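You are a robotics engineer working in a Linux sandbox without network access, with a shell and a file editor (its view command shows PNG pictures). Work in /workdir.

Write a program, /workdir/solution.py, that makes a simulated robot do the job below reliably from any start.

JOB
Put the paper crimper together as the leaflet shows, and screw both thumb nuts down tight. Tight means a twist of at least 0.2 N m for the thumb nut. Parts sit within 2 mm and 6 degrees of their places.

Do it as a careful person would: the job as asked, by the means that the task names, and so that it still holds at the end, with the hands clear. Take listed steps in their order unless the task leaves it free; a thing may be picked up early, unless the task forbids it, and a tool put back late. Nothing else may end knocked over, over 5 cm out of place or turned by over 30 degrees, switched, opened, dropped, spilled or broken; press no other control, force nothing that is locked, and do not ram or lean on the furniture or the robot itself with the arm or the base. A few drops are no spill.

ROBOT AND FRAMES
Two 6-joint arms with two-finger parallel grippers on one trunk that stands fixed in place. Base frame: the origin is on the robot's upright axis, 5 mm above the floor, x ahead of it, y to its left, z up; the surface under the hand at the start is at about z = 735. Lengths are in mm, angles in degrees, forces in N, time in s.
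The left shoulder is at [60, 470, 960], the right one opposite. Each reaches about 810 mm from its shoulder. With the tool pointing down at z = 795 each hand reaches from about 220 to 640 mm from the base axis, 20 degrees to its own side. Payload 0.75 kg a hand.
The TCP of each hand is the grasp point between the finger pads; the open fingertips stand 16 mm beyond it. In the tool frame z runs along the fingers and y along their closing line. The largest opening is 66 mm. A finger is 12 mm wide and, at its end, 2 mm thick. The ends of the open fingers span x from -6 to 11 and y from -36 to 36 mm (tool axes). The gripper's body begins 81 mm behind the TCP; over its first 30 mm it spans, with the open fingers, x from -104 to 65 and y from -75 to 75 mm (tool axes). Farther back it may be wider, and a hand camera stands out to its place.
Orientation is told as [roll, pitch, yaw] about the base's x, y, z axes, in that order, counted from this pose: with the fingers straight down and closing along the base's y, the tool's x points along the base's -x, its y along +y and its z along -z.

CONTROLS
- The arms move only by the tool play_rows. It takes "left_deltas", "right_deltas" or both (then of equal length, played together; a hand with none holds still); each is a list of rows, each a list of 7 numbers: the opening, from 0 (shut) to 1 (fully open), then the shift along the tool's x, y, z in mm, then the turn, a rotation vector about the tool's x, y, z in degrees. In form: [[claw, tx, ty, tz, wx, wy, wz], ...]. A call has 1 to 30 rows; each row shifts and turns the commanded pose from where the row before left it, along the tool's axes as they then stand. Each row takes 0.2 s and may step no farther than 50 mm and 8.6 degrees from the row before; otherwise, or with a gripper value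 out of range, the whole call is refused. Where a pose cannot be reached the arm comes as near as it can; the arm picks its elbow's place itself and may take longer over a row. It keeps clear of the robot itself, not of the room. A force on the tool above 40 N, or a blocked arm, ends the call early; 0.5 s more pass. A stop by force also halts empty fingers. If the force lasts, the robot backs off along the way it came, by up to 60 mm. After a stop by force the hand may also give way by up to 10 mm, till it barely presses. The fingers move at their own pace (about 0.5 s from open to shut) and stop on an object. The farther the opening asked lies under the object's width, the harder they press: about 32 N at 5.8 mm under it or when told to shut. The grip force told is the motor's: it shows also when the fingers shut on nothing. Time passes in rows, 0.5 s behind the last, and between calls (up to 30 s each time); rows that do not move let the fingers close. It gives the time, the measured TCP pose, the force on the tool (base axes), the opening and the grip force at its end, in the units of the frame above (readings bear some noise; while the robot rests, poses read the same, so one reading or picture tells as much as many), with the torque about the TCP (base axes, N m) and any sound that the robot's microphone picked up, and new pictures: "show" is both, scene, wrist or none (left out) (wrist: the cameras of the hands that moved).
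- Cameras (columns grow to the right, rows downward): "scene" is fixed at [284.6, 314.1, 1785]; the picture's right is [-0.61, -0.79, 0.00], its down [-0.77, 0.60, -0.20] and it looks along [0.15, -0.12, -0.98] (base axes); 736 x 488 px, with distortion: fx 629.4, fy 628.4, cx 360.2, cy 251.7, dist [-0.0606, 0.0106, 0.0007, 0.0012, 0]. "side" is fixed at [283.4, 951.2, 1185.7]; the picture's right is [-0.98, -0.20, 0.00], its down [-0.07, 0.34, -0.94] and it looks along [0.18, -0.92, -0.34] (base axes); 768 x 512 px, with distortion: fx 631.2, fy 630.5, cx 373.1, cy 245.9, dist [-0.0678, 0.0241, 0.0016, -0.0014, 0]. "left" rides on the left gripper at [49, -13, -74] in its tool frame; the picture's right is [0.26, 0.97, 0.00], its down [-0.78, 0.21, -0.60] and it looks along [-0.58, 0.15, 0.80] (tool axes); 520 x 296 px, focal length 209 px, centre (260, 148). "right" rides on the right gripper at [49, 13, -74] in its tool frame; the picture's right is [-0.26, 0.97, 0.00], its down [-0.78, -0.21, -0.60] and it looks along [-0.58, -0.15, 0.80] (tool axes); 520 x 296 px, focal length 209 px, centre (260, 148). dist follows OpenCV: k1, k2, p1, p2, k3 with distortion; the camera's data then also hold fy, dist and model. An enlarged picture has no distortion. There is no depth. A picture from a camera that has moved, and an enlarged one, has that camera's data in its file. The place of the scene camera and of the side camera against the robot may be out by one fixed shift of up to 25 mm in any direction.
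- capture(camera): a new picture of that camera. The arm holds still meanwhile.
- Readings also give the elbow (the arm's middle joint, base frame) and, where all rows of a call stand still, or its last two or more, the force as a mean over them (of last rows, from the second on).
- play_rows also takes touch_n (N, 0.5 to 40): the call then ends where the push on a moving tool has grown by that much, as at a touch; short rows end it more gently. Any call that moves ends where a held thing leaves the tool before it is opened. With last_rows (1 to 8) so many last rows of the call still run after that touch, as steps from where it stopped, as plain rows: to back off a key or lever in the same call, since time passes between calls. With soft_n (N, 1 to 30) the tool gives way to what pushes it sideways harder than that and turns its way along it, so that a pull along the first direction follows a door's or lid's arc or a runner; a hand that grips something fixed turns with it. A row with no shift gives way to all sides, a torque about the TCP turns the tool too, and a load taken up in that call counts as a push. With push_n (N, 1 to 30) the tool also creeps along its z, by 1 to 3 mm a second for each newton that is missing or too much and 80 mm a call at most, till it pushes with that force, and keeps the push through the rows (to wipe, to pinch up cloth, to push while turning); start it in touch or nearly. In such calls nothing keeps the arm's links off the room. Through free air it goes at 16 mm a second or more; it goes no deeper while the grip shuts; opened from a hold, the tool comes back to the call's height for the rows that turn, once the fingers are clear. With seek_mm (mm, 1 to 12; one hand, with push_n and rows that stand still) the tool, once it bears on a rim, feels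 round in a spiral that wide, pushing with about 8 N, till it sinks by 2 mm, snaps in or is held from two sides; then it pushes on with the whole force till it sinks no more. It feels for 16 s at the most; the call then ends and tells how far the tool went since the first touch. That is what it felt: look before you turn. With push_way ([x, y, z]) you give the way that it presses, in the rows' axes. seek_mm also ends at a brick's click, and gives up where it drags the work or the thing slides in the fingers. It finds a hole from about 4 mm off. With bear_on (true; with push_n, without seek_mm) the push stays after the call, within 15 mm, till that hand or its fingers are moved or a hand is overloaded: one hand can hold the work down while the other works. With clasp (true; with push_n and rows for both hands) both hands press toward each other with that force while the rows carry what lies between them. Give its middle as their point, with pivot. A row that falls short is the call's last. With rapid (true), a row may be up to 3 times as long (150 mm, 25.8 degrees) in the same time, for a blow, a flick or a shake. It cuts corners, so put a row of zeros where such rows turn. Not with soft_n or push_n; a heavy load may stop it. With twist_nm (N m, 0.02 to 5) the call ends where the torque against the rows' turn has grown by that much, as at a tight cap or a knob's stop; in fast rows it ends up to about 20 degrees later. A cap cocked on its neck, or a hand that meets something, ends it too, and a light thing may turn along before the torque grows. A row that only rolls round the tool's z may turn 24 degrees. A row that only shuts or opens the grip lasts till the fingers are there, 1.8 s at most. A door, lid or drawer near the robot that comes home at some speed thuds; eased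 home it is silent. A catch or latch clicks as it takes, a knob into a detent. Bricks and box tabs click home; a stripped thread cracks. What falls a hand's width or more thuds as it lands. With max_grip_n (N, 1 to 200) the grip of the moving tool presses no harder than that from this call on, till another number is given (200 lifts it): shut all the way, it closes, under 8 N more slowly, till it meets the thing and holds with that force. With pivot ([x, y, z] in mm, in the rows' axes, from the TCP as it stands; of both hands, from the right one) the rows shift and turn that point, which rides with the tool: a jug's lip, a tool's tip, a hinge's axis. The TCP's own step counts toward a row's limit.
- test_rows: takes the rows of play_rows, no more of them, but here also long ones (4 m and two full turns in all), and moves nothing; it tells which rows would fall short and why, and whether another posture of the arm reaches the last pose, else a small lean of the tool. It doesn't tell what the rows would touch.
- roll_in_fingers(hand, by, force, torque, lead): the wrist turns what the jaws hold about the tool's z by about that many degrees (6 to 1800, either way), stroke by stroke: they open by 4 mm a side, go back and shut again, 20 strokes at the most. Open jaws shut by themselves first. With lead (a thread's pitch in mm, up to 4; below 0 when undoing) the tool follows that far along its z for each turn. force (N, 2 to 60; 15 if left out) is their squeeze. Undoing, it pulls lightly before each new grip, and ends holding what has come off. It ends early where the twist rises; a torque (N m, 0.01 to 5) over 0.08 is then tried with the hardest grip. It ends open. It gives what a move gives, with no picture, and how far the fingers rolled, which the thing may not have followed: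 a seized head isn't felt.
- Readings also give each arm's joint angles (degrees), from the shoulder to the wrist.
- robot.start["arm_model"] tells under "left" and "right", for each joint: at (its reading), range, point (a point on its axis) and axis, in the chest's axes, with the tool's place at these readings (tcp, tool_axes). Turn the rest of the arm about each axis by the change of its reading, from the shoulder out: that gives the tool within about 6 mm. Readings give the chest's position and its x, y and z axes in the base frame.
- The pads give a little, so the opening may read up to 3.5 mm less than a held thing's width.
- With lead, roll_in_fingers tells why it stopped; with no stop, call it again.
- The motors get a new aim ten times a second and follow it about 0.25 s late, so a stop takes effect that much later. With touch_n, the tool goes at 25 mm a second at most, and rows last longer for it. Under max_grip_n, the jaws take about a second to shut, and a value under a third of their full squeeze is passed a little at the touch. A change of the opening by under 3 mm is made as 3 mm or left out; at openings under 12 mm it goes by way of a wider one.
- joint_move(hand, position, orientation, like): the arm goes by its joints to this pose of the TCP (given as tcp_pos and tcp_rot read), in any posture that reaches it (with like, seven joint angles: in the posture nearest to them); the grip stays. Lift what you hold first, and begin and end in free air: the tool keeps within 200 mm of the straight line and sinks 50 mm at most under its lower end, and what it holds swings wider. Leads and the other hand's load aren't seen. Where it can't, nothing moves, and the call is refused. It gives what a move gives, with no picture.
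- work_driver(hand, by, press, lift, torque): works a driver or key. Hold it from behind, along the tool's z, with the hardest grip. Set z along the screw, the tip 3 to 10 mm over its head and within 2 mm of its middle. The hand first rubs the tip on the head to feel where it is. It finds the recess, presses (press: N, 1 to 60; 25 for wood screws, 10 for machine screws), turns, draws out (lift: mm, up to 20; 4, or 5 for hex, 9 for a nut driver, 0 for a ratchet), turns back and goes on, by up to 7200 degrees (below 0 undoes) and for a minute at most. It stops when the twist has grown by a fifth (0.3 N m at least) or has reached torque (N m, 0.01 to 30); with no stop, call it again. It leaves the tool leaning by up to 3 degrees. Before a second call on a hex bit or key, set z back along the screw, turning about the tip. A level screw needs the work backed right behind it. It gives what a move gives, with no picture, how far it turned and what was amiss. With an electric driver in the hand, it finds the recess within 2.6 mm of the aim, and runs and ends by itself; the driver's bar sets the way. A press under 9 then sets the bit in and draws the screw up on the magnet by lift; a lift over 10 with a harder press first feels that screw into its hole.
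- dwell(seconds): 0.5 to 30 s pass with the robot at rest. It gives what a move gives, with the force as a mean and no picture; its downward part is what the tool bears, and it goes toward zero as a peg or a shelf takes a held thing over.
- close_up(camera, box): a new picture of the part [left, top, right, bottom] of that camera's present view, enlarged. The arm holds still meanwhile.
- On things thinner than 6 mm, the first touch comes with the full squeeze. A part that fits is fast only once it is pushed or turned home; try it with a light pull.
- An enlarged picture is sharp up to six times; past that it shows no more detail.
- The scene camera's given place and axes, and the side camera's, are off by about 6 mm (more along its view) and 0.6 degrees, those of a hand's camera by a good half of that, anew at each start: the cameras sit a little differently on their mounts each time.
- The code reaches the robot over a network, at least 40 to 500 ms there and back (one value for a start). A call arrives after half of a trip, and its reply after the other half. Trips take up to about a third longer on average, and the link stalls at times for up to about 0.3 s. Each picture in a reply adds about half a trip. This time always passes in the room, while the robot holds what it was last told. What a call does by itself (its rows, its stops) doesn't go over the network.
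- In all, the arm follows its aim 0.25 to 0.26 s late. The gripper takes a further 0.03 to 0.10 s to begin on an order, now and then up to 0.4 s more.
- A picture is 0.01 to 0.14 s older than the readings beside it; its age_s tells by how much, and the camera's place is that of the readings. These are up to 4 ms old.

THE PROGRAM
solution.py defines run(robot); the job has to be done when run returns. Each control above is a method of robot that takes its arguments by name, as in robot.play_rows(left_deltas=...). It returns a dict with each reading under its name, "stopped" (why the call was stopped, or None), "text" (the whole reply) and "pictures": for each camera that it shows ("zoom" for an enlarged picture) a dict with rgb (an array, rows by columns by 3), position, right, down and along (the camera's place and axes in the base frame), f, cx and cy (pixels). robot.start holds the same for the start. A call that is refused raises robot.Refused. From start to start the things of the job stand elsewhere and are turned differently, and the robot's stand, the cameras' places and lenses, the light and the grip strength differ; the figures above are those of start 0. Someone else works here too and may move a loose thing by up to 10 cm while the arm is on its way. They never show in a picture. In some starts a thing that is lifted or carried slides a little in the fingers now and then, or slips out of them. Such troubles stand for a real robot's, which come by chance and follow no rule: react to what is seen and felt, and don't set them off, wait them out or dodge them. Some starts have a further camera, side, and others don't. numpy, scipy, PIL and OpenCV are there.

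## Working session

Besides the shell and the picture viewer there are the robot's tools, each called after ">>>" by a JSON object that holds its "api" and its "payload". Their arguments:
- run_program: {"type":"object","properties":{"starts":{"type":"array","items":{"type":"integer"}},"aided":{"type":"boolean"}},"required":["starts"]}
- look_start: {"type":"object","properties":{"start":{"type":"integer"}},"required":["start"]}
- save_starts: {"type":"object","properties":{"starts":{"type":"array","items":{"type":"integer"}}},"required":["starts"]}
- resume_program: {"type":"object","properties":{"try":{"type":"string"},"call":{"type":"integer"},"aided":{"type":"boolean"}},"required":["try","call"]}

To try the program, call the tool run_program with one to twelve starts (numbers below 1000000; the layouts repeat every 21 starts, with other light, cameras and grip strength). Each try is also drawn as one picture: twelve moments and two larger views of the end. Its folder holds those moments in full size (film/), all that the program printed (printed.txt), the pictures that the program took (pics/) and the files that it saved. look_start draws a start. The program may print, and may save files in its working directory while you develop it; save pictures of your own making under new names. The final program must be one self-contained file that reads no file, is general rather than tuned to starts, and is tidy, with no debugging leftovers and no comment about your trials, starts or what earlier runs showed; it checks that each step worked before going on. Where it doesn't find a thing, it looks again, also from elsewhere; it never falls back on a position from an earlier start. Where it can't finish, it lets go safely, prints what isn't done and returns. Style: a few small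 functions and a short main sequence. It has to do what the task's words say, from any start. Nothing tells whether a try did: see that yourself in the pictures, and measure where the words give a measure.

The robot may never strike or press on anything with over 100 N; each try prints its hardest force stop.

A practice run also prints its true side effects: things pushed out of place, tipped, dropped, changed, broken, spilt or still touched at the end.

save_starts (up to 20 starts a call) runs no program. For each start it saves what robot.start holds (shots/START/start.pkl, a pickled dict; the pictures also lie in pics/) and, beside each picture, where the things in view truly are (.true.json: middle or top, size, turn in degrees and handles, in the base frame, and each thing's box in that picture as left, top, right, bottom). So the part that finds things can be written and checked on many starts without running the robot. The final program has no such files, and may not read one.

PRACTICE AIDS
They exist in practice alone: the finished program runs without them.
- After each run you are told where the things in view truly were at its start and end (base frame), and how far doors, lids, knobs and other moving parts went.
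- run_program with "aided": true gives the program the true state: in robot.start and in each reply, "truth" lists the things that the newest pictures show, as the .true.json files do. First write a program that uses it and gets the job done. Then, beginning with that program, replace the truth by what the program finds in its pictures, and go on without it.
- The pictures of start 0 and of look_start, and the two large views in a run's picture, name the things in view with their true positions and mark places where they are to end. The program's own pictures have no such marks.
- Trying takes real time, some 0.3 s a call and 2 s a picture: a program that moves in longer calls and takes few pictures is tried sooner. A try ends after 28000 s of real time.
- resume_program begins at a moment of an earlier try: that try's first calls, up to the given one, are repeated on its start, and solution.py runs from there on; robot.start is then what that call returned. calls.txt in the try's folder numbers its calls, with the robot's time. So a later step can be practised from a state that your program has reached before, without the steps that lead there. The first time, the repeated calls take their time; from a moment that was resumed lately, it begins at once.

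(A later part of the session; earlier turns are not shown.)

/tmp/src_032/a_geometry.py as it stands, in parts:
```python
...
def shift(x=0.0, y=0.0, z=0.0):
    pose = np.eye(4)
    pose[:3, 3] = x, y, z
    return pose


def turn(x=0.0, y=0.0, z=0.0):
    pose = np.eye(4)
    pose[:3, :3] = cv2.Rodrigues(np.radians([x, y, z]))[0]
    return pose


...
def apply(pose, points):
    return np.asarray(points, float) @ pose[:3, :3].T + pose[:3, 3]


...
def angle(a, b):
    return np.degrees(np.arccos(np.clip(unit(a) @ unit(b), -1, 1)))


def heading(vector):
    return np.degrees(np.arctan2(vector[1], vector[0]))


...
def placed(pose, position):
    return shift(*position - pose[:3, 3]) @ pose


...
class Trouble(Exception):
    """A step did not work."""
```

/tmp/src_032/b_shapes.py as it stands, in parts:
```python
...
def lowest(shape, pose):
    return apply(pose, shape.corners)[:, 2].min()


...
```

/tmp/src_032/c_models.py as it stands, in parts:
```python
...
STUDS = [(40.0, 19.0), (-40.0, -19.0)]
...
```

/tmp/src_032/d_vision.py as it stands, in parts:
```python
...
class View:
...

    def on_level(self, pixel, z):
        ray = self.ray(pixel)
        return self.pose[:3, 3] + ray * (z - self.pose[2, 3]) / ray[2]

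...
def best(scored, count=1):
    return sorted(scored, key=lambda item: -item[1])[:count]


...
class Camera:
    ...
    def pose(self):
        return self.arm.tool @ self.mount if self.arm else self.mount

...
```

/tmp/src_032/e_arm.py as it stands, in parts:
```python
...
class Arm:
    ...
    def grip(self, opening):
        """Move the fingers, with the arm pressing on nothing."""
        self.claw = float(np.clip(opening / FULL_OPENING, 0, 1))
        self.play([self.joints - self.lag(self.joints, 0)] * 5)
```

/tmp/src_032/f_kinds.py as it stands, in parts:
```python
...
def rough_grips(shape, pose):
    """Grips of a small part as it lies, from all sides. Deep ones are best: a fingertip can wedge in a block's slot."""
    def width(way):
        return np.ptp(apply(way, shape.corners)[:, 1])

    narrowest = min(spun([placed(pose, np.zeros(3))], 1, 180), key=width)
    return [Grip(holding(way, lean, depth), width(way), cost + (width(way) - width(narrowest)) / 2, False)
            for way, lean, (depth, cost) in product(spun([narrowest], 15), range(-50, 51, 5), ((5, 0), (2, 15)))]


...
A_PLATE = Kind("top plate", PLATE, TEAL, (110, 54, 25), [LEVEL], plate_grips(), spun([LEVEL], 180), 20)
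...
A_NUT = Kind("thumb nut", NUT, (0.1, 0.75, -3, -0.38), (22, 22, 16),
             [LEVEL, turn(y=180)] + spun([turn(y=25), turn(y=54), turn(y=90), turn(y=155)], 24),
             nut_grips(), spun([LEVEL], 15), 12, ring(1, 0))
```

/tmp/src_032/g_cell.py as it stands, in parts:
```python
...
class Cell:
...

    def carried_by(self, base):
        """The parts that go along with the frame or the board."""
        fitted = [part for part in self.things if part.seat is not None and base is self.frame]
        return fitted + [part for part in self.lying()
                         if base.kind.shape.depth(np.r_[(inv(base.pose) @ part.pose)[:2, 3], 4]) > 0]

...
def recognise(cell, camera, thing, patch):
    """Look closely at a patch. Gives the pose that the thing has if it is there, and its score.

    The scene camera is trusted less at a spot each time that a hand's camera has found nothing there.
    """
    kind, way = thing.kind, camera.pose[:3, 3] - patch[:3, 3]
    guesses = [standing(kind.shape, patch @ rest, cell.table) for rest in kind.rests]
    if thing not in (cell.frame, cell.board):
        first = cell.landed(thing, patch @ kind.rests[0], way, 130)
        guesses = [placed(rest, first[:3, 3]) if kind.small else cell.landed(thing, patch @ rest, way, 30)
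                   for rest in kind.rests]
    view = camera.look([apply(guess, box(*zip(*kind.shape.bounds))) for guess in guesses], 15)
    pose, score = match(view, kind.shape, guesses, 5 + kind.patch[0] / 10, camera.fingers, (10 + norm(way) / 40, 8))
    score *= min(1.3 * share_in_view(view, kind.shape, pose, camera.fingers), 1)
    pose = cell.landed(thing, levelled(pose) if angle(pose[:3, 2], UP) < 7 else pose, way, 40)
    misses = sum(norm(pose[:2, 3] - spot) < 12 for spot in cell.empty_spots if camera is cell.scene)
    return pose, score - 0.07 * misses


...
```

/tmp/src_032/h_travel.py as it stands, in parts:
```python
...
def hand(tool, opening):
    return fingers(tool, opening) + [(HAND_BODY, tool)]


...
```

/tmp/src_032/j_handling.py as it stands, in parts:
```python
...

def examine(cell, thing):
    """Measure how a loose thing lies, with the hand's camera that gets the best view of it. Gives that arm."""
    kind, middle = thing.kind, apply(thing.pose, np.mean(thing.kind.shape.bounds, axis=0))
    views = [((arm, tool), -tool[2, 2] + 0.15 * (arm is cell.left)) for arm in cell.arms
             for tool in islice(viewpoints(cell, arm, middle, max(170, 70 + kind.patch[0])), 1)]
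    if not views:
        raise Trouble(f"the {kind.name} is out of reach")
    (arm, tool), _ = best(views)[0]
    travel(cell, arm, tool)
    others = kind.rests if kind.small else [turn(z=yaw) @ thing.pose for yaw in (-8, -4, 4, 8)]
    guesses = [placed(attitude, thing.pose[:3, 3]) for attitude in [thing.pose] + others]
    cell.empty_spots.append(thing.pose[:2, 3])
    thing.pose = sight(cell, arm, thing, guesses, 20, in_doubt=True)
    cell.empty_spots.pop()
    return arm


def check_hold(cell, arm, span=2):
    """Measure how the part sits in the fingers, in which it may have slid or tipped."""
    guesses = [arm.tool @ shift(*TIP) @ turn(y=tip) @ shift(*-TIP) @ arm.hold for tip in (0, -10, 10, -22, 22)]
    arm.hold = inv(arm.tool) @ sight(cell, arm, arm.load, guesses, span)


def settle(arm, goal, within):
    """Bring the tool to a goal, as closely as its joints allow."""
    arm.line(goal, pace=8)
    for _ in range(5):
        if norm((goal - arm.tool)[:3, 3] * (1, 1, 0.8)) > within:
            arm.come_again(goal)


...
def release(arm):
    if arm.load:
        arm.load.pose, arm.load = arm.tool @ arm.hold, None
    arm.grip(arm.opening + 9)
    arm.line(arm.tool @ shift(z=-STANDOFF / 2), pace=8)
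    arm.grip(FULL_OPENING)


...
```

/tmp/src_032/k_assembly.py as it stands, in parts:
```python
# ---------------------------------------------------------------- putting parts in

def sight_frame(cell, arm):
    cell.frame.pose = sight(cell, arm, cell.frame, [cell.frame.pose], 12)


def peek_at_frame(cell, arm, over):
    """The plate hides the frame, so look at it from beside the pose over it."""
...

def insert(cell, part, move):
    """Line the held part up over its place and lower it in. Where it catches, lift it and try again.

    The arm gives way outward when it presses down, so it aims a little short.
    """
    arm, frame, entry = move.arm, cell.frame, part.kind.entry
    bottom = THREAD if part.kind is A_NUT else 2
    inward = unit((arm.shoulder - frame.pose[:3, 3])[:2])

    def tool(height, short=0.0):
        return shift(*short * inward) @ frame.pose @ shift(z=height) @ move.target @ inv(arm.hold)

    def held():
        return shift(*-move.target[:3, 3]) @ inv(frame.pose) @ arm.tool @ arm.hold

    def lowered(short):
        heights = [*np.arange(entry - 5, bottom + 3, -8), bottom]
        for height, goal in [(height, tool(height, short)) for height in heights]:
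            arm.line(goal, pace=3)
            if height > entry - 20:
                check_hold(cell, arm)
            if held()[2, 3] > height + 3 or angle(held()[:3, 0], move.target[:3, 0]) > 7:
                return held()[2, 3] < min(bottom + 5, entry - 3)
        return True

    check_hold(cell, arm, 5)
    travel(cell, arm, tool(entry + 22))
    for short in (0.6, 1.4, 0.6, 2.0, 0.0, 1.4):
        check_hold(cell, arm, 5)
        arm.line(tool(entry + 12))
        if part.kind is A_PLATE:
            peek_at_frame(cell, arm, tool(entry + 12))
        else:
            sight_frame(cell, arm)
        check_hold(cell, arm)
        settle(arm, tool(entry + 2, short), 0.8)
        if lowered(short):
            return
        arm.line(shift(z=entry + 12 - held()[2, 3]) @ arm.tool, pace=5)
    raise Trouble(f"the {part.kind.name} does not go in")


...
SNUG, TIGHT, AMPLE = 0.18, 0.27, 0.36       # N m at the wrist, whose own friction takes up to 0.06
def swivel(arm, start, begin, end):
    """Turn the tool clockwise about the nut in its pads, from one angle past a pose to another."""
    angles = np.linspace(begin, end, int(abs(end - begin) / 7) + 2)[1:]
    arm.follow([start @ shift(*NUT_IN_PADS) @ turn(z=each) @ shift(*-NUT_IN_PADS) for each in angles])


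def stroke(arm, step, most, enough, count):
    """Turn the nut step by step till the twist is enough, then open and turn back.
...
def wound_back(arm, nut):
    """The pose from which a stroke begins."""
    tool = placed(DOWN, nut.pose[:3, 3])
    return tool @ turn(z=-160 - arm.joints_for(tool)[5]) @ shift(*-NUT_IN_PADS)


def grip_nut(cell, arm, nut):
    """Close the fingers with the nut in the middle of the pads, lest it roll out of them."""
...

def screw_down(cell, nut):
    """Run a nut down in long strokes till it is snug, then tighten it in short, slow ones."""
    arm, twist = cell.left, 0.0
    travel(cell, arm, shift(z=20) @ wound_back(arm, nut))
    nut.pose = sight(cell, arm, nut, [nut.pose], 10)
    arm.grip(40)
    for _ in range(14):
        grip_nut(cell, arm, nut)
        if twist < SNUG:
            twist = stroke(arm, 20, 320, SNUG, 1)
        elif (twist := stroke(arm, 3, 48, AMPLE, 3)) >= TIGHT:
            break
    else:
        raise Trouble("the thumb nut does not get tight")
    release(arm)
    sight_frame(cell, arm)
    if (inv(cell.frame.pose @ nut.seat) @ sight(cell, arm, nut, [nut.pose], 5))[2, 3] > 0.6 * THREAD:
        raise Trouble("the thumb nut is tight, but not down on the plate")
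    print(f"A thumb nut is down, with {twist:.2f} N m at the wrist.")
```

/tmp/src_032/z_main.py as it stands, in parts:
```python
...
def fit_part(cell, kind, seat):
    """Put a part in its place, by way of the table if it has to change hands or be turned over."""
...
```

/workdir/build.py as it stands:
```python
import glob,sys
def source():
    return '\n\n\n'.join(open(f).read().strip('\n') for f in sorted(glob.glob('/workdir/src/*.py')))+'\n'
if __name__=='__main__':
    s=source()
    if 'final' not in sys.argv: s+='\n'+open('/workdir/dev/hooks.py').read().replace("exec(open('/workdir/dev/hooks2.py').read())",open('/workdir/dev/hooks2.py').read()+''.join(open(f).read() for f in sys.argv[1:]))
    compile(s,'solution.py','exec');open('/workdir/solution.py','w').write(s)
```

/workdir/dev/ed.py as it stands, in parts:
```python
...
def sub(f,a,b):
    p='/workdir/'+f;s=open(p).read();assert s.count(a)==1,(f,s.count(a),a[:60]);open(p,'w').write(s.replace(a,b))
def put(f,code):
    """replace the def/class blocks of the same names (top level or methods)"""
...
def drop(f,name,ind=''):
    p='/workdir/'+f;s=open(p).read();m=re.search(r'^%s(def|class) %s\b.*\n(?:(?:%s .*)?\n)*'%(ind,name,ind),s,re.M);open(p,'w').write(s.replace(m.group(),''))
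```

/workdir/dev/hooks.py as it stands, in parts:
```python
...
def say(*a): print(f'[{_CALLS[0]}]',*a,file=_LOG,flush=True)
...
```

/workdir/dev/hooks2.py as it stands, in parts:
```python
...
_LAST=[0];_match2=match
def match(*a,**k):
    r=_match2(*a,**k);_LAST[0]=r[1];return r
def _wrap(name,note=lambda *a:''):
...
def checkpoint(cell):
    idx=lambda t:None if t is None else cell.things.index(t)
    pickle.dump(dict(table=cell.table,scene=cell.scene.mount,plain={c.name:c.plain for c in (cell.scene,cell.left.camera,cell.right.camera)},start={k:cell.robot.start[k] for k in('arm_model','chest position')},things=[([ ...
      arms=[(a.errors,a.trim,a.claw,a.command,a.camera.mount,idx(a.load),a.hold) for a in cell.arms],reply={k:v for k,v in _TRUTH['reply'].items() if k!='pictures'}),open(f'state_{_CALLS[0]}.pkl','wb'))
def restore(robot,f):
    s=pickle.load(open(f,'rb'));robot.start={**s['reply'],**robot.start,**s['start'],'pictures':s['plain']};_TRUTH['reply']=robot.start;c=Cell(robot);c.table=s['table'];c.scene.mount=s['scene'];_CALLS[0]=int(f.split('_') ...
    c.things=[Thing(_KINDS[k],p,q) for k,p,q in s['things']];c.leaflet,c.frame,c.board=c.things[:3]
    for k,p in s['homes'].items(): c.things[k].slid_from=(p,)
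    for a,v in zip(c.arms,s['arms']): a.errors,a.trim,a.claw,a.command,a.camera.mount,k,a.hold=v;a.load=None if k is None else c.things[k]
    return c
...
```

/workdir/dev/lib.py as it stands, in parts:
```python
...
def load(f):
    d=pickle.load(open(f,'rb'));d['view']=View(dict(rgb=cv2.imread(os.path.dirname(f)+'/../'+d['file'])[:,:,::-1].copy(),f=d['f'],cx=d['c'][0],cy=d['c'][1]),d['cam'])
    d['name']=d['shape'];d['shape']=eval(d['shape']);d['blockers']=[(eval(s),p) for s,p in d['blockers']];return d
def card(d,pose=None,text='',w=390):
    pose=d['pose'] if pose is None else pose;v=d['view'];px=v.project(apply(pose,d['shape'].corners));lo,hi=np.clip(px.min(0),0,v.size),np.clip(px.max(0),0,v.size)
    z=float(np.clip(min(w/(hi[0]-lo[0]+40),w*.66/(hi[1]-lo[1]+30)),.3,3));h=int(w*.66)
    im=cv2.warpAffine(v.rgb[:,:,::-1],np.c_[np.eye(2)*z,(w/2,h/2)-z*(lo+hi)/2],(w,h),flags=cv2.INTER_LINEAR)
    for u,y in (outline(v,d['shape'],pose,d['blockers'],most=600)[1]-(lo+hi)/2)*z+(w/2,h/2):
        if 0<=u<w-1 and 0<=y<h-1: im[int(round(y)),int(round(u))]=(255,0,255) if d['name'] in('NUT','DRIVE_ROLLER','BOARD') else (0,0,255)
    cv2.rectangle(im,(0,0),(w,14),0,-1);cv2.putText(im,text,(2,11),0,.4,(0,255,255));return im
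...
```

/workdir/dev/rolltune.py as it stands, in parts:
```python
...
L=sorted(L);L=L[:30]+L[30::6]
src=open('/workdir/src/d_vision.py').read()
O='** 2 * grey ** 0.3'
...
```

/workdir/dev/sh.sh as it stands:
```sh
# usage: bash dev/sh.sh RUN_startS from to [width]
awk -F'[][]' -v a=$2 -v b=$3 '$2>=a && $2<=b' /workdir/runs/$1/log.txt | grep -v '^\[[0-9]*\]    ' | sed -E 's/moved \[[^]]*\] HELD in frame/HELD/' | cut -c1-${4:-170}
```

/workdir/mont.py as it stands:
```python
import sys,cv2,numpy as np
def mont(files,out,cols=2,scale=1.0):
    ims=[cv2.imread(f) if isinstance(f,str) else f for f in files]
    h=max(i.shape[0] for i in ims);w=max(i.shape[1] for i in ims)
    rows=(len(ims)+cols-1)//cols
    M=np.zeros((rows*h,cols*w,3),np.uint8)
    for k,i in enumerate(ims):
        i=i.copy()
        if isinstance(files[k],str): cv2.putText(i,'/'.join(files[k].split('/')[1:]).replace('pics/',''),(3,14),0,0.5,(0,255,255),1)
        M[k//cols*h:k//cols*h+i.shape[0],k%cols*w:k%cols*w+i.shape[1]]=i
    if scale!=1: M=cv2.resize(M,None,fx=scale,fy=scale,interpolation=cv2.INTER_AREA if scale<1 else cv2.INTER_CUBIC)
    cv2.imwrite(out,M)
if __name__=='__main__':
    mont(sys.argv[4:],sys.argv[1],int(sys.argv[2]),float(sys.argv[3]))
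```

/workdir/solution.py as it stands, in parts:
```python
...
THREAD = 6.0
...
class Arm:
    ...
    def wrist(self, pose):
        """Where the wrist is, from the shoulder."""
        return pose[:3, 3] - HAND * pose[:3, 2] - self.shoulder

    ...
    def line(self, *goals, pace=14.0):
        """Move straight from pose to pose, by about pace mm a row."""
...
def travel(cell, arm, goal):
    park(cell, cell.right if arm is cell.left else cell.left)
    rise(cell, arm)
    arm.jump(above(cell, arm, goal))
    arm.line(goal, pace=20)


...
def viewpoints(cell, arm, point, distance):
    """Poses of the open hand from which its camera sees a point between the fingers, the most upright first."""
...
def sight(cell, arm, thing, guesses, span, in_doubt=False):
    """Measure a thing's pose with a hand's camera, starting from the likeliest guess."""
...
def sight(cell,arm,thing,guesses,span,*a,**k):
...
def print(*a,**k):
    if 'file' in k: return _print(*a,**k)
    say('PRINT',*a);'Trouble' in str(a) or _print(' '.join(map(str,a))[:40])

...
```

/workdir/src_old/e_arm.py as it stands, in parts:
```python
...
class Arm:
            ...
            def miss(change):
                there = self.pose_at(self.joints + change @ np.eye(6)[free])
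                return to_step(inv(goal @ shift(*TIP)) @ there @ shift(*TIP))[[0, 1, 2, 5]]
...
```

View /workdir/v/a.png

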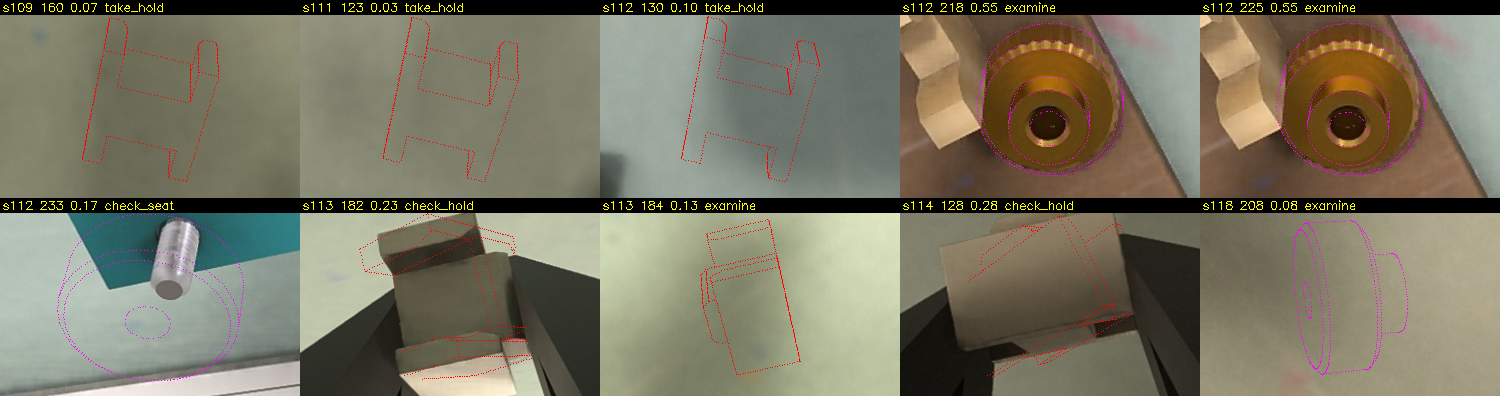

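```bash
cd /workdir; awk -F'[][]' '$2>=355 && $2<=440' runs/032_start113/log.txt | grep -v "thumb\|plate\|board" | cut -c1-200; grep -n -B8 -A6 "FAILED" runs/032_start114/log.txt | cut -c1-200; cd dev; cat > cards.py <<'E'
from lib import *
ims=[]
for a in sys.argv[1:]:
    r,ns=a.split(':')
    for n in ns.split(','):
        d=load(glob.glob(f'/workdir/runs/{r}/dbg/{int(n):03d}_*.pkl')[0]);ims.append(card(d,text=f"{r[9:]} {n} {d['score']:.2f} {d['by']}",w=480))
while len(ims)%3: ims.append(ims[0]*0)
cv2.imwrite('/workdir/v/a.png',np.vstack([np.hstack(ims[k:k+3]) for k in range(0,len(ims),3)]))
E
python cards.py 032_start116:192,193,199,247 032_start113:179,180,181 032_start114:126,127
```

```text
[359]   examine block d178 0.74 moved [-3.9  4.2  2.5 -0.6  0.3  0.9] 
[359] PICK bearing block: [ 692.  -172.4  759.5] yaw -5.7 tilt 89.1 err [ 2.  10.6  4.5] true yaw 94.0 tilt 90 | right lean 40 w 22 cost 20 final False t 555.9
[363]   take_hold block d179 0.74 moved [-1.7  0.7 -0.6  0.   0.6  0.1] 
[368]   take_hold block d180 0.76 moved [ 0.1  0.5  0.5  0.1 -0.  -0.1] 
[374] SET_DOWN [320.   20.  755.4] yaw 38.3 tilt 89.1 t 592.0
[378]   sight FAILED bearing block dbg 182 0.23
[387]   sight FAILED bearing block dbg 184 0.13
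[387] PRINT Trouble: the bearing block is not where it was expected
[387] RECOVER  t 619.0
[404] search scene 6.9s
[404]    leaflet: [705.8 125.9 746.7] yaw -92.2 tilt 0.2
[404]    frame: [490.7 220.9 744.8] yaw -57.3 tilt 0.0 err [-5.3  4.9  0.1] true yaw -58.0 tilt 0
[404]    bearing block: [239.2 -39.1 755.6] yaw -113.2 tilt 90.3 err [-2.8  1.9  0.6] true yaw 172.0 tilt 90
[407]   examine block d201 0.72 moved [-1.1 -0.4  0.5 -0.4 -0.5  1. ] 
[407] PICK bearing block: [239.7 -39.5 756.7] yaw -15.9 tilt 89.8 err [-2.3  1.5  1.7] true yaw 172.0 tilt 90 | right lean 5 w 22 cost 4 final False t 642.0
[412]   take_hold block d202 0.83 moved [ 0.8 -0.4  0.9  0.1  0.2 -0.4] 
[415]   take_hold block d203 0.79 moved [-0.2  0.1 -0.   0.  -0.1  0.3] 
[418] SET_DOWN [320.  -10.  755.3] yaw -158.9 tilt 89.8 t 668.7
[422]   check_hold block d205 0.51 moved [0.2 0.1 0.4 0.1 0.3 0.4] 
[431]   examine block d207 0.73 moved [-1.3 -1.2  2.1 -0.4  0.   0.1] 
[431] PICK bearing block: [317.6  -8.9 756.7] yaw -131.6 tilt 89.9 err [-3.4  3.1  1.7] true yaw 30.0 tilt 90 | right lean 50 w 16 cost 19 final False t 695.7
[436]   take_hold block d208 0.77 moved [-1.3 -0.7 -3.   1.1  0.6 -0.1] 
74-[265]   check_hold block d121 0.79 moved [ 0.  -0.1  0.2  1.7  0.1  0.1] HELD in frame [40.1  0.1 92.7] yaw 0.1 tilt 1.5
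75-[269]   check_seat block d122 0.82 moved [ 0.3  0.7 -1.7 -0.1 -0.7 -0.2] in frame [40.3  0.7 88.3] yaw -0.2 tilt 0.7
76-[269] STEP fit_part bearing block t 455.8
77-[273]   examine block d124 0.90 moved [-0.   0.3 -1.8 -3.  12.   0.6] 
78-[273] PICK bearing block: [ 432.2 -108.1  741.7] yaw -144.4 tilt 43.6 err [-1.8 -1.1 -2.3] true yaw 37.0 tilt 44 | right lean 10 w 31 cost 14 final False t 462.8
79-[278]   take_hold block d125 0.87 moved [ 1.  -1.3  1.4  0.6 -0.1  1. ] 
80-[281]   take_hold block d126 0.85 moved [ 0.2  0.  -0.   0.1 -0.  -0. ] 
81-[286] SET_DOWN [320.  -10.  743.7] yaw -124.2 tilt 35.3 t 512.5
82:[290]   sight FAILED bearing block dbg 128 0.28
83-[299]   examine block d130 0.89 moved [-11.6   7.6 -12.7 -47.6 -16.5 153.2] 
84-[299] PICK bearing block: [337.7   3.1 739.3] yaw 38.2 tilt 0.0 err [-1.3  0.1 -1.7] true yaw 39.0 tilt 0 | left lean 5 w 20 cost 0 final True t 539.7
85-[303]   take_hold block d131 0.89 moved [-0.3 -0.1  0.3  0.  -0.2  0. ] 
86-[306]   take_hold block d132 0.86 moved [-0.2 -0.2  0.   0.  -0.1  0. ] 
87-[310] INSERT open 18.4 slip [ 0.  -0.2 -0.6 -0.  -0.  -0. ] t 562.8
88-[311]   check_hold block d134 0.73 moved [ 0.1  0.6  0.3 -0.2  0.1  0.3] 
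```

View /workdir/v/a.png

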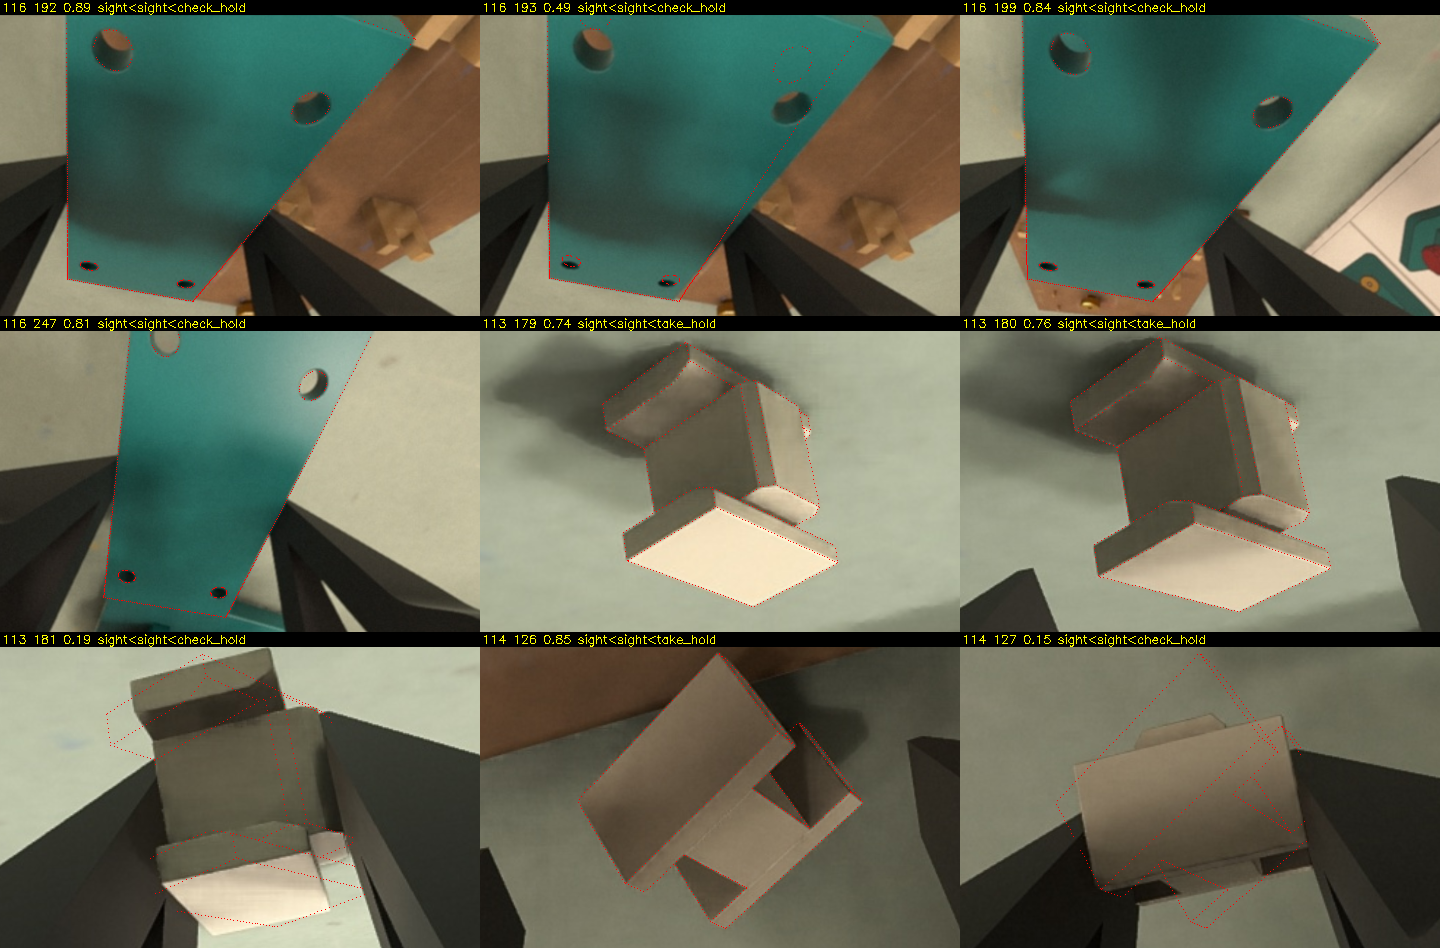

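```bash
cd /workdir; for s in 116 120 118 119 117; do echo == $s; grep STROKE runs/032_start$s/log.txt | awk '{n=0;m=0; for(i=4;i<=NF-2;i++){n++;m+=$i}; if ($3==20 && $(NF-2)<15) printf "(%.1f) ", m/n; else print "\n" $0}' | grep -v '^$'; done
```

```text
== 116
(5.3) (6.2) (4.6) (6.4) (4.6) (5.1) 
[830] STROKE 20 5 7 9 3 8 3 2 8 9 6 5 6 3 7 22 grip 21.7
[856] STROKE 3 19 22 12 10 10 21 27 32 26 25 28 23 15 12 6 10 grip 22.2
(5.7) (5.8) (5.3) (6.4) (5.0) (5.7) 
[1098] STROKE 20 3 8 12 7 10 8 3 4 11 2 11 17 7 21 grip 22.9
[1120] STROKE 3 25 38 26 27 23 18 12 18 8 20 21 36 31 25 14 25 grip 22.0
== 120
(4.4) (4.9) (6.2) (4.9) (6.3) (6.8) 
[607] STROKE 20 7 2 7 12 7 10 3 6 10 3 3 4 2 5 9 31 grip 24.1
[635] STROKE 3 11 10 7 15 25 36 29 26 9 18 14 11 5 8 24 24 grip 23.6
(5.6) (5.7) (6.1) (5.5) (5.5) (6.1) 
[858] STROKE 20 4 8 7 6 5 3 8 5 3 6 2 6 4 24 grip 24.3
[880] STROKE 3 10 12 18 27 31 32 31 27 24 21 13 11 3 10 21 28 grip 24.1
== 118
(4.6) (5.9) (5.5) (3.6) (4.3) (4.8) 
[657] STROKE 20 4 6 5 9 2 7 6 3 11 1 12 7 16 30 grip 24.3
[683] STROKE 3 32 30 32 23 28 22 15 6 12 18 24 29 31 32 31 22 grip 24.4
(5.0) (6.9) (3.4) (6.3) (4.4) (3.1) 
[906] STROKE 20 -1 8 1 11 3 4 9 0 -1 -4 9 8 19 grip 24.3
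[921] STROKE 3 22 21 44 40 36 grip 24.1
== 119
(5.5) (5.5) (7.1) (6.1) (7.8) (6.0) 
[664] STROKE 20 8 5 3 3 10 4 3 9 3 9 11 8 31 grip 27.6
[688] STROKE 3 12 13 27 34 35 36 33 25 27 25 21 16 11 22 29 46 grip 28.1
(6.4) (6.7) (6.5) (5.9) (7.2) (5.8) 
[981] STROKE 20 8 1 3 1 5 13 9 14 9 11 8 13 40 grip 28.0
[995] STROKE 3 17 20 10 22 30 28 45 39 grip 27.8
== 117
(6.3) (4.9) (5.7) (5.9) (6.4) (6.5) 
[613] STROKE 20 3 5 5 6 3 2 4 7 8 9 7 14 31 grip 33.1
[630] STROKE 3 33 36 33 24 21 18 14 28 40 39 46 grip 33.1
(7.6) (6.3) (7.2) (7.6) (5.0) (4.4) 
[868] STROKE 20 7 9 10 7 6 -1 7 4 0 8 -1 9 38 grip 33.3
[877] STROKE 3 15 18 31 39 40 grip 33.2
```

```bash
cd /workdir; cat dev/x_nut.py; ls runs/032_start117/*.pkl; grep -n "STEP fasten\|screw_down\|STROKE" runs/032_start117/log.txt | cut -c1-60 | head -12; sed -n 585,592p runs/032_start117/calls.txt | cut -c1-150
```

```text
def run(robot):
    cell=restore(robot,'/workdir/runs/027_start103/state_667.pkl');seat=shift(*STUDS[1],114);frame=cell.frame
    part=nearest(cell,A_NUT,LEVEL);examine(cell,part);move=plan(cell,part,seat);pick(cell,part,move);arm=move.arm
    tool=lambda h,o=(0,0): frame.pose@shift(*o,h)@move.target@inv(arm.hold)
    rel=lambda: (inv(frame.pose)@arm.tool@arm.hold)[:3,3]-seat[:3,3]
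    check_hold(cell,arm,5);travel(cell,arm,tool(34))
    for o in [(0,0),(0,-.7),(0,0),(0,.7),(0,-1.4),(0,0),(.7,0),(-.7,0),(1.4,0),(-1.4,0),(0,-.7),(0,0),(0,1.4),(0,-2),(0,-.7),(0,0)]:
        arm.line(tool(24));sight_frame(cell,arm,10);check_hold(cell,arm);settle(arm,tool(14,o),.8);a=rel();h0=arm.hold
        arm.line(tool(6,o),pace=3);b=rel();F=np.array(_TRUTH['reply']['left_contact_force']);check_hold(cell,arm)
        say('EXP',o,a,b,rel(),'tip',to_step(arm.hold@inv(h0))[3:5],'F',F)
        arm.line(shift(z=14)@arm.tool,pace=5)
runs/032_start117/state_0.pkl
runs/032_start117/state_196.pkl
runs/032_start117/state_231.pkl
runs/032_start117/state_289.pkl
runs/032_start117/state_350.pkl
runs/032_start117/state_388.pkl
runs/032_start117/state_635.pkl
runs/032_start117/state_882.pkl
runs/032_start117/state_97.pkl
124:[388] STEP fasten  t 598.0
142:[452]   screw_down nut d204 0.87 moved [-0.   0.   0.3 -
146:[478] STROKE 20 4 6 4 6 4 8 4 7 5 9 6 5 8 7 12 6 grip 32
151:[505] STROKE 20 1 3 2 2 6 2 2 9 8 10 6 5 8 5 4 5 grip 33
153:[526] STROKE 20 5 4 3 5 6 5 8 3 6 7 9 3 4 7 8 8 grip 33.
155:[547] STROKE 20 6 3 7 8 5 3 7 6 5 5 6 5 8 12 7 1 grip 32
158:[570] STROKE 20 4 6 8 7 0 7 6 9 6 3 6 5 8 10 10 8 grip 3
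162:[595] STROKE 20 4 5 9 2 3 7 11 12 7 8 7 3 5 6 7 8 grip 3
164:[613] STROKE 20 3 5 5 6 3 2 4 7 8 9 7 14 31 grip 33.1
167:[630] STROKE 3 33 36 33 24 21 18 14 28 40 39 46 grip 33.
169:[635]   screw_down nut d223 0.88 moved [ 0.2  0.2 -0.   
171:[635] STEP fasten  t 1036.8
585 951.5 s play_rows
586 953.1 s play_rows
587 954.8 s play_rows
588 956.4 s play_rows
589 958.1 s play_rows
590 959.7 s play_rows
591 961.3 s play_rows
592 963.0 s play_rows
```

```bash
cd /workdir; cat > dev/x_tight.py <<'E'
def run(robot):
    cell=restore(robot,'/workdir/runs/032_start117/state_388.pkl');seat=shift(*STUDS[0],114);arm=cell.left
    nut=fit_part(cell,A_NUT,seat)
    def yaw():
        T=robot.capture(camera='left')['truth'];n=min((t for t in T if t['name'].endswith('nut')),key=lambda t:norm(np.array(t['centre'])-nut.pose[:3,3]))
        return n['yaw'],[t['yaw'] for t in T if t['name'].endswith('frame')]
    robot.play_rows(left_deltas=[[arm.claw,0,0,0,0,0,0]],max_grip_n=20)
    screw_down(cell,nut);say('EXP after weak',yaw());checkpoint(cell)
    arm.grip(40)
    for g in (20,26,200,200):
        robot.play_rows(left_deltas=[[arm.claw,0,0,0,0,0,0]],max_grip_n=g)
        grip_nut(cell,arm,nut);start=arm.tool;out=[]
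        for a in range(0,48,3):
            swivel(arm,start,a,a+3);t=arm.twist;T=_TRUTH['now'];n=min((t for t in T if t['name'].endswith('nut')),key=lambda t:norm(np.array(t['centre'])-nut.pose[:3,3]));out.append(f"{100*t:.0f}/{n['yaw']:.0f}")
        F=_TRUTH['reply']['left_grasp_force'];arm.grip(40);swivel(arm,start,48,0);say('EXP',g,F,*out,yaw())
E
python build.py dev/x_tight.py
```

```text
(no output)
```

>>> {"api": "resume_program", "payload": {"try": "032_start117", "call": 388, "aided": true}}

```text
start 117: the program ran to its end; ended at 1197 s after 378 calls; force stops 0; side effects: none; picture: runs/033_start117/film.png
truly, at the start (base frame, mm): crimper frame middle [564.0, 242.0, 804.0], turned -87.0 degrees; drive roller middle [589.0, 40.0, 777.0], turned 95.0 degrees; upper roller middle [523.0, 42.0, 777.0], turned -86.0 degrees; bearing block middle [605.0, -47.0, 761.0], turned -57.0 degrees; bearing block middle [425.0, -123.0, 754.0], turned 104.0 degrees; top plate middle [456.0, 28.0, 769.0], turned -83.0 degrees; thumb nut middle [345.0, -219.0, 753.0], turned -143.0 degrees; thumb nut middle [477.0, -256.0, 753.0], turned 18.0 degrees; crimper parts board middle [537.0, -27.0, 765.0], turned -83.0 degrees
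truly, at the end (base frame, mm): crimper frame middle [531.0, 290.0, 804.0], turned -86.0 degrees; drive roller middle [531.0, 279.0, 792.0], turned -176.0 degrees; upper roller middle [531.0, 290.0, 821.0], turned -176.0 degrees; bearing block middle [528.0, 329.0, 834.0], turned 94.0 degrees; top plate middle [530.0, 290.0, 847.0], turned -86.0 degrees; thumb nut middle [345.0, -219.0, 753.0], turned -143.0 degrees; thumb nut middle [552.0, 251.0, 859.0], turned -2.0 degrees; crimper leaflet middle [799.0, 198.0, 878.0], turned -87.0 degrees; crimper parts board middle [537.0, -27.0, 765.0], turned -83.0 degrees
A thumb nut is down, with 0.28 N m at th
```

```bash
cd /workdir; grep -h "EXP\|STROKE\|PRINT" runs/033_*/log.txt | cut -c1-200; ls runs/033_*/*.pkl
```

```text
[473] STROKE 20 1 1 3 9 6 7 8 9 5 4 5 6 11 9 12 5 grip 19.3
[496] STROKE 20 4 6 8 3 12 9 3 5 9 4 5 7 8 5 7 6 grip 18.5
[521] STROKE 20 1 3 1 2 1 4 7 4 6 5 9 5 7 2 4 4 grip 18.5
[544] STROKE 20 4 3 5 1 7 3 5 5 7 5 9 6 6 3 5 5 grip 19.4
[567] STROKE 20 2 8 3 2 1 2 3 9 10 11 6 4 12 6 5 7 grip 19.2
[590] STROKE 20 4 6 3 5 0 4 7 7 3 7 4 5 7 9 9 7 grip 17.4
[615] STROKE 20 6 8 7 7 5 7 5 5 6 2 4 8 5 11 4 20 grip 18.3
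[639] STROKE 3 12 11 4 14 15 25 26 23 31 24 21 18 6 11 9 7 grip 17.5
[661] STROKE 3 19 17 10 13 9 9 19 33 27 24 24 20 16 15 2 9 grip 18.0
[666] PRINT A thumb nut is down, with 0.28 N m at the wrist.
[667] EXP after weak (9.0, [-86.0])
[692] EXP 20 19.8 21/9 15/9 21/9 13/9 10/9 5/9 11/9 22/9 31/9 30/9 21/8 26/8 15/8 15/8 13/8 11/8 (8.0, [-86.0])
[716] EXP 26 24.1 29/8 33/8 29/7 25/7 19/7 15/7 11/7 21/7 30/7 41/7 34/6 25/6 21/6 27/6 19/6 8/6 (6.0, [-86.0])
[740] EXP 200 33.0 40/5 39/5 38/5 27/4 26/4 22/4 14/4 17/4 25/4 39/4 45/3 43/3 39/3 34/2 31/2 31/2 (2.0, [-86.0])
[766] EXP 200 33.1 39/2 47/1 42/1 40/1 36/0 28/0 27/0 23/0 13/0 23/0 35/0 45/-1 43/-1 39/-1 38/-2 36/-2 (-2.0, [-86.0])
runs/033_start117/state_667.pkl
```

```bash
cd /workdir; cd dev; python - <<'E'
from ed import *
put('src/k_assembly.py','''
def insert(cell, part, move):
    """Line the held part up over its place and lower it in. Where it catches, lift it and aim a little aside."""
    arm, frame, entry = move.arm, cell.frame, part.kind.entry
    bottom = THREAD if part.kind is A_NUT else 2
    inward = turn(z=heading(arm.shoulder - frame.pose[:3, 3]))[:2, :2]

    def tool(height, aim=(0, 0)):
        return shift(*inward @ aim) @ frame.pose @ shift(z=height) @ move.target @ inv(arm.hold)

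    def held():
        return shift(*-move.target[:3, 3]) @ inv(frame.pose) @ arm.tool @ arm.hold

    def lowered(aim):
        heights = [*np.arange(entry - 5, bottom + 3, -8), bottom]
        for height, goal in [(height, tool(height, aim)) for height in heights]:
            arm.line(goal, pace=3)
            if height > entry - 20:
                check_hold(cell, arm)
            if held()[2, 3] > min(height + 7, entry - 2) or angle(held()[:3, 0], move.target[:3, 0]) > 7:
                break
        return held()[2, 3] < min(bottom + 5, entry - 3)

    check_hold(cell, arm, 5)
    travel(cell, arm, tool(entry + 22))
    for aim in AIMS:
        check_hold(cell, arm, 5)
        arm.line(tool(entry + 12))
        if part.kind is A_PLATE:
            peek_at_frame(cell, arm, tool(entry + 12))
        else:
            sight_frame(cell, arm)
        check_hold(cell, arm)
        settle(arm, tool(entry + 2, aim), 0.8)
        if lowered(aim):
            return
        arm.line(shift(z=entry + 12 - held()[2, 3]) @ arm.tool, pace=5)
    raise Trouble(f"the {part.kind.name} does not go in")
''')
sub('src/k_assembly.py','''putting parts in

''','''putting parts in

# Toward the shoulder and across. The arm gives way outward when it presses down, so it aims a little short.
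AIMS = [(0.6, 0), (1.4, 0), (0.8, 0.8), (0.8, -0.8), (2.1, 0), (-0.2, 0)]


''')
put('src/k_assembly.py','''
def screw_down(cell, nut):
    """Run a nut down in long strokes till it is snug, then tighten it till two short, slow ones have felt it tight."""
    arm, twist, felt_tight = cell.left, 0.0, 0
    travel(cell, arm, shift(z=20) @ wound_back(arm, nut))
    nut.pose = sight(cell, arm, nut, [nut.pose], 10)
    arm.grip(40)
    for _ in range(16):
        grip_nut(cell, arm, nut)
        if twist < SNUG:
            twist = stroke(arm, 20, 320, SNUG, 1)
        else:
            twist = stroke(arm, 3, 48, AMPLE, 3)
            felt_tight += twist >= TIGHT
        if felt_tight == 2:
            break
    if not felt_tight:
        raise Trouble("the thumb nut does not get tight")
    release(arm)
    sight_frame(cell, arm)
    if (inv(cell.frame.pose @ nut.seat) @ sight(cell, arm, nut, [nut.pose], 5))[2, 3] > 0.6 * THREAD:
        raise Trouble("the thumb nut is tight, but not down on the plate")
    print(f"A thumb nut is down, with {twist:.2f} N m at the wrist.")
''')
put('src/j_handling.py','''
def examine(cell, thing):
    """Measure how a loose thing lies with a hand's camera, from elsewhere after each miss. Gives that arm."""
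    kind, middle = thing.kind, apply(thing.pose, np.mean(thing.kind.shape.bounds, axis=0))
    distance, rank = max(170, 70 + kind.patch[0]), 1 + cell.misses_at(thing.pose)
    views = [((arm, tool), -tool[2, 2] + 0.15 * (arm is cell.left)) for arm in cell.arms
             for tool in list(islice(viewpoints(cell, arm, middle, distance), rank))[-1:]]
    if not views:
        raise Trouble(f"the {kind.name} is out of reach")
    (arm, tool), _ = best(views)[0]
    travel(cell, arm, tool)
    others = kind.rests if kind.small else [turn(z=yaw) @ thing.pose for yaw in (-8, -4, 4, 8)]
    guesses = [placed(attitude, thing.pose[:3, 3]) for attitude in [thing.pose] + others]
    cell.empty_spots.append(thing.pose[:2, 3])
    thing.pose = sight(cell, arm, thing, guesses, 20, in_doubt=True)
    cell.empty_spots.pop()
    return arm
''')
sub('src/g_cell.py','''    def carried_by(self, base):''','''    def misses_at(self, pose):
        """How often a hand's camera has found nothing there."""
        return sum(norm(pose[:2, 3] - spot) < 12 for spot in self.empty_spots)

    def carried_by(self, base):''')
sub('src/g_cell.py','''    misses = sum(norm(pose[:2, 3] - spot) < 12 for spot in cell.empty_spots if camera is cell.scene)
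    return pose, score - 0.07 * misses''','''    return pose, score - 0.07 * cell.misses_at(pose) * (camera is cell.scene)''')
sub('src/f_kinds.py',"from all sides. Deep ones are best: a fingertip can wedge in a block's slot.","from all sides; deep ones are best.")
drop('src/a_geometry.py','swing');drop('src/d_vision.py','ray','    ');drop('src/d_vision.py','on_level','    ')
E
cd ..; python build.py final; awk 'length>120{print FILENAME": "FNR": "$0}' src/*.py; python - <<'E'
import ast,re
s=open('/workdir/solution.py').read();t=ast.parse(s)
names=set()
for n in ast.walk(t):
    if isinstance(n,(ast.FunctionDef,ast.ClassDef)): names.add(n.name)
    if isinstance(n,ast.Name) and isinstance(n.ctx,ast.Store): names.add(n.id)
    if isinstance(n,ast.Attribute) and isinstance(n.ctx,ast.Store): names.add(n.attr)
    if isinstance(n,ast.alias): names.add(n.asname or n.name)
print([n for n in names if len(re.findall(r'\b%s\b'%n,s))<2])
for f in ast.walk(t):
    if isinstance(f,ast.FunctionDef):
        st={n.id for n in ast.walk(f) if isinstance(n,ast.Name) and isinstance(n.ctx,ast.Store)}|{a.arg for a in f.args.args};ld={n.id for n in ast.walk(f) if isinstance(n,ast.Name) and isinstance(n.ctx,ast.Load)}
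        if st-ld-{'_','self'}: print(f.name,st-ld)
import numpy as np,itertools
print(list(itertools.islice(range(5),1+sum(x for x in [np.True_]))))
E
```

```text
src/g_cell.py: 132:         guesses = [shift(BENCH.max() - 100, y, cell.table) @ turn(z=yaw) for y in (0, 160, 320) for yaw in range(-108, -70, 3)]
src/h_travel.py: 80:         guesses = [slide(view, tips, shift(*depth * view.pose[:3, 2]) @ arm.tool, 14, plane=view.pose)[0] for depth in depths]
src/h_travel.py: 118:         return {mark: rough[mark] @ shift(*move[:3]) @ turn(z=move[3]) for mark, move in zip(marks, x[16:].reshape(2, 4))}
src/i_plan.py: 88:     return max(lowest(part.kind.shape, attitude) + 1.5 - min(lowest(*solid) for solid in hand(attitude @ inv(grip.hold), 0)), 0)
src/i_plan.py: 128:     """The next move for a part: into its place, else upright onto the table, else onto its side, else just elsewhere."""
src/i_plan.py: 147:         ways = ((move, -move.cost - after.cost) for move in first(part.pose) for after in islice(second(move.target), 1))
['run']
[0, 1]
```

```bash
cd /workdir/dev; python - <<'E'
from ed import *
sub('src/k_assembly.py','''    if not felt_tight:
        raise''','''    else:
        raise''')
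sub('src/g_cell.py','''turn(z=yaw) for y in (0, 160, 320) for yaw in range(-108, -70, 3)]''','''turn(z=yaw)
                   for y, yaw in product((0, 160, 320), range(-108, -70, 3))]''')
sub('src/h_travel.py','''plane=view.pose)[0] for depth in depths]''','''plane=view.pose)[0]
                   for depth in depths]''')
sub('src/h_travel.py','''turn(z=move[3]) for mark, move in''','''turn(z=move[3])
                for mark, move in''')
sub('src/i_plan.py','''    return max(lowest(part.kind.shape, attitude) + 1.5 - min(lowest(*solid) for solid in hand(attitude @ inv(grip.hold), 0)), 0)''','''    hand_bottom = min(lowest(*solid) for solid in hand(attitude @ inv(grip.hold), 0))
    return max(lowest(part.kind.shape, attitude) + 1.5 - hand_bottom, 0)''')
sub('src/i_plan.py',"else onto its side, else just elsewhere.","else onto its side, else elsewhere.")
sub('src/i_plan.py','''for move in first(part.pose) for after in''','''for move in first(part.pose)
                for after in''')
sub('dev/hooks2.py',"r=_match2(*a,**k);_LAST[0]=r[1];return r","r=_match2(*a,**k);_LAST[:]=[max(r[1],_LAST[0]) if _LAST[-1] is a[0] else r[1],a[0]];return r")
E
cd ..; awk 'length>120{print FILENAME": "FNR": "$0}' src/*.py; python build.py; sed -n 14,22p src/d_vision.py
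```

```text
        return self.centre + self.f * local[..., :2] / np.maximum(local[..., 2:], 1.0)

    def contains(self, pixels, margin=3):
        return ((pixels > margin) & (pixels < self.size - 1 - margin)).all(-1)

    def contrast(self, pixels, normals, blur, shiny):
        """The relative change of colour across the normals at rows of pixels; on shiny things, mostly of hue."""
        if (blur, shiny) not in self.slopes:
            smooth = cv2.GaussianBlur(self.rgb.astype(np.float32), (0, 0), blur)
```

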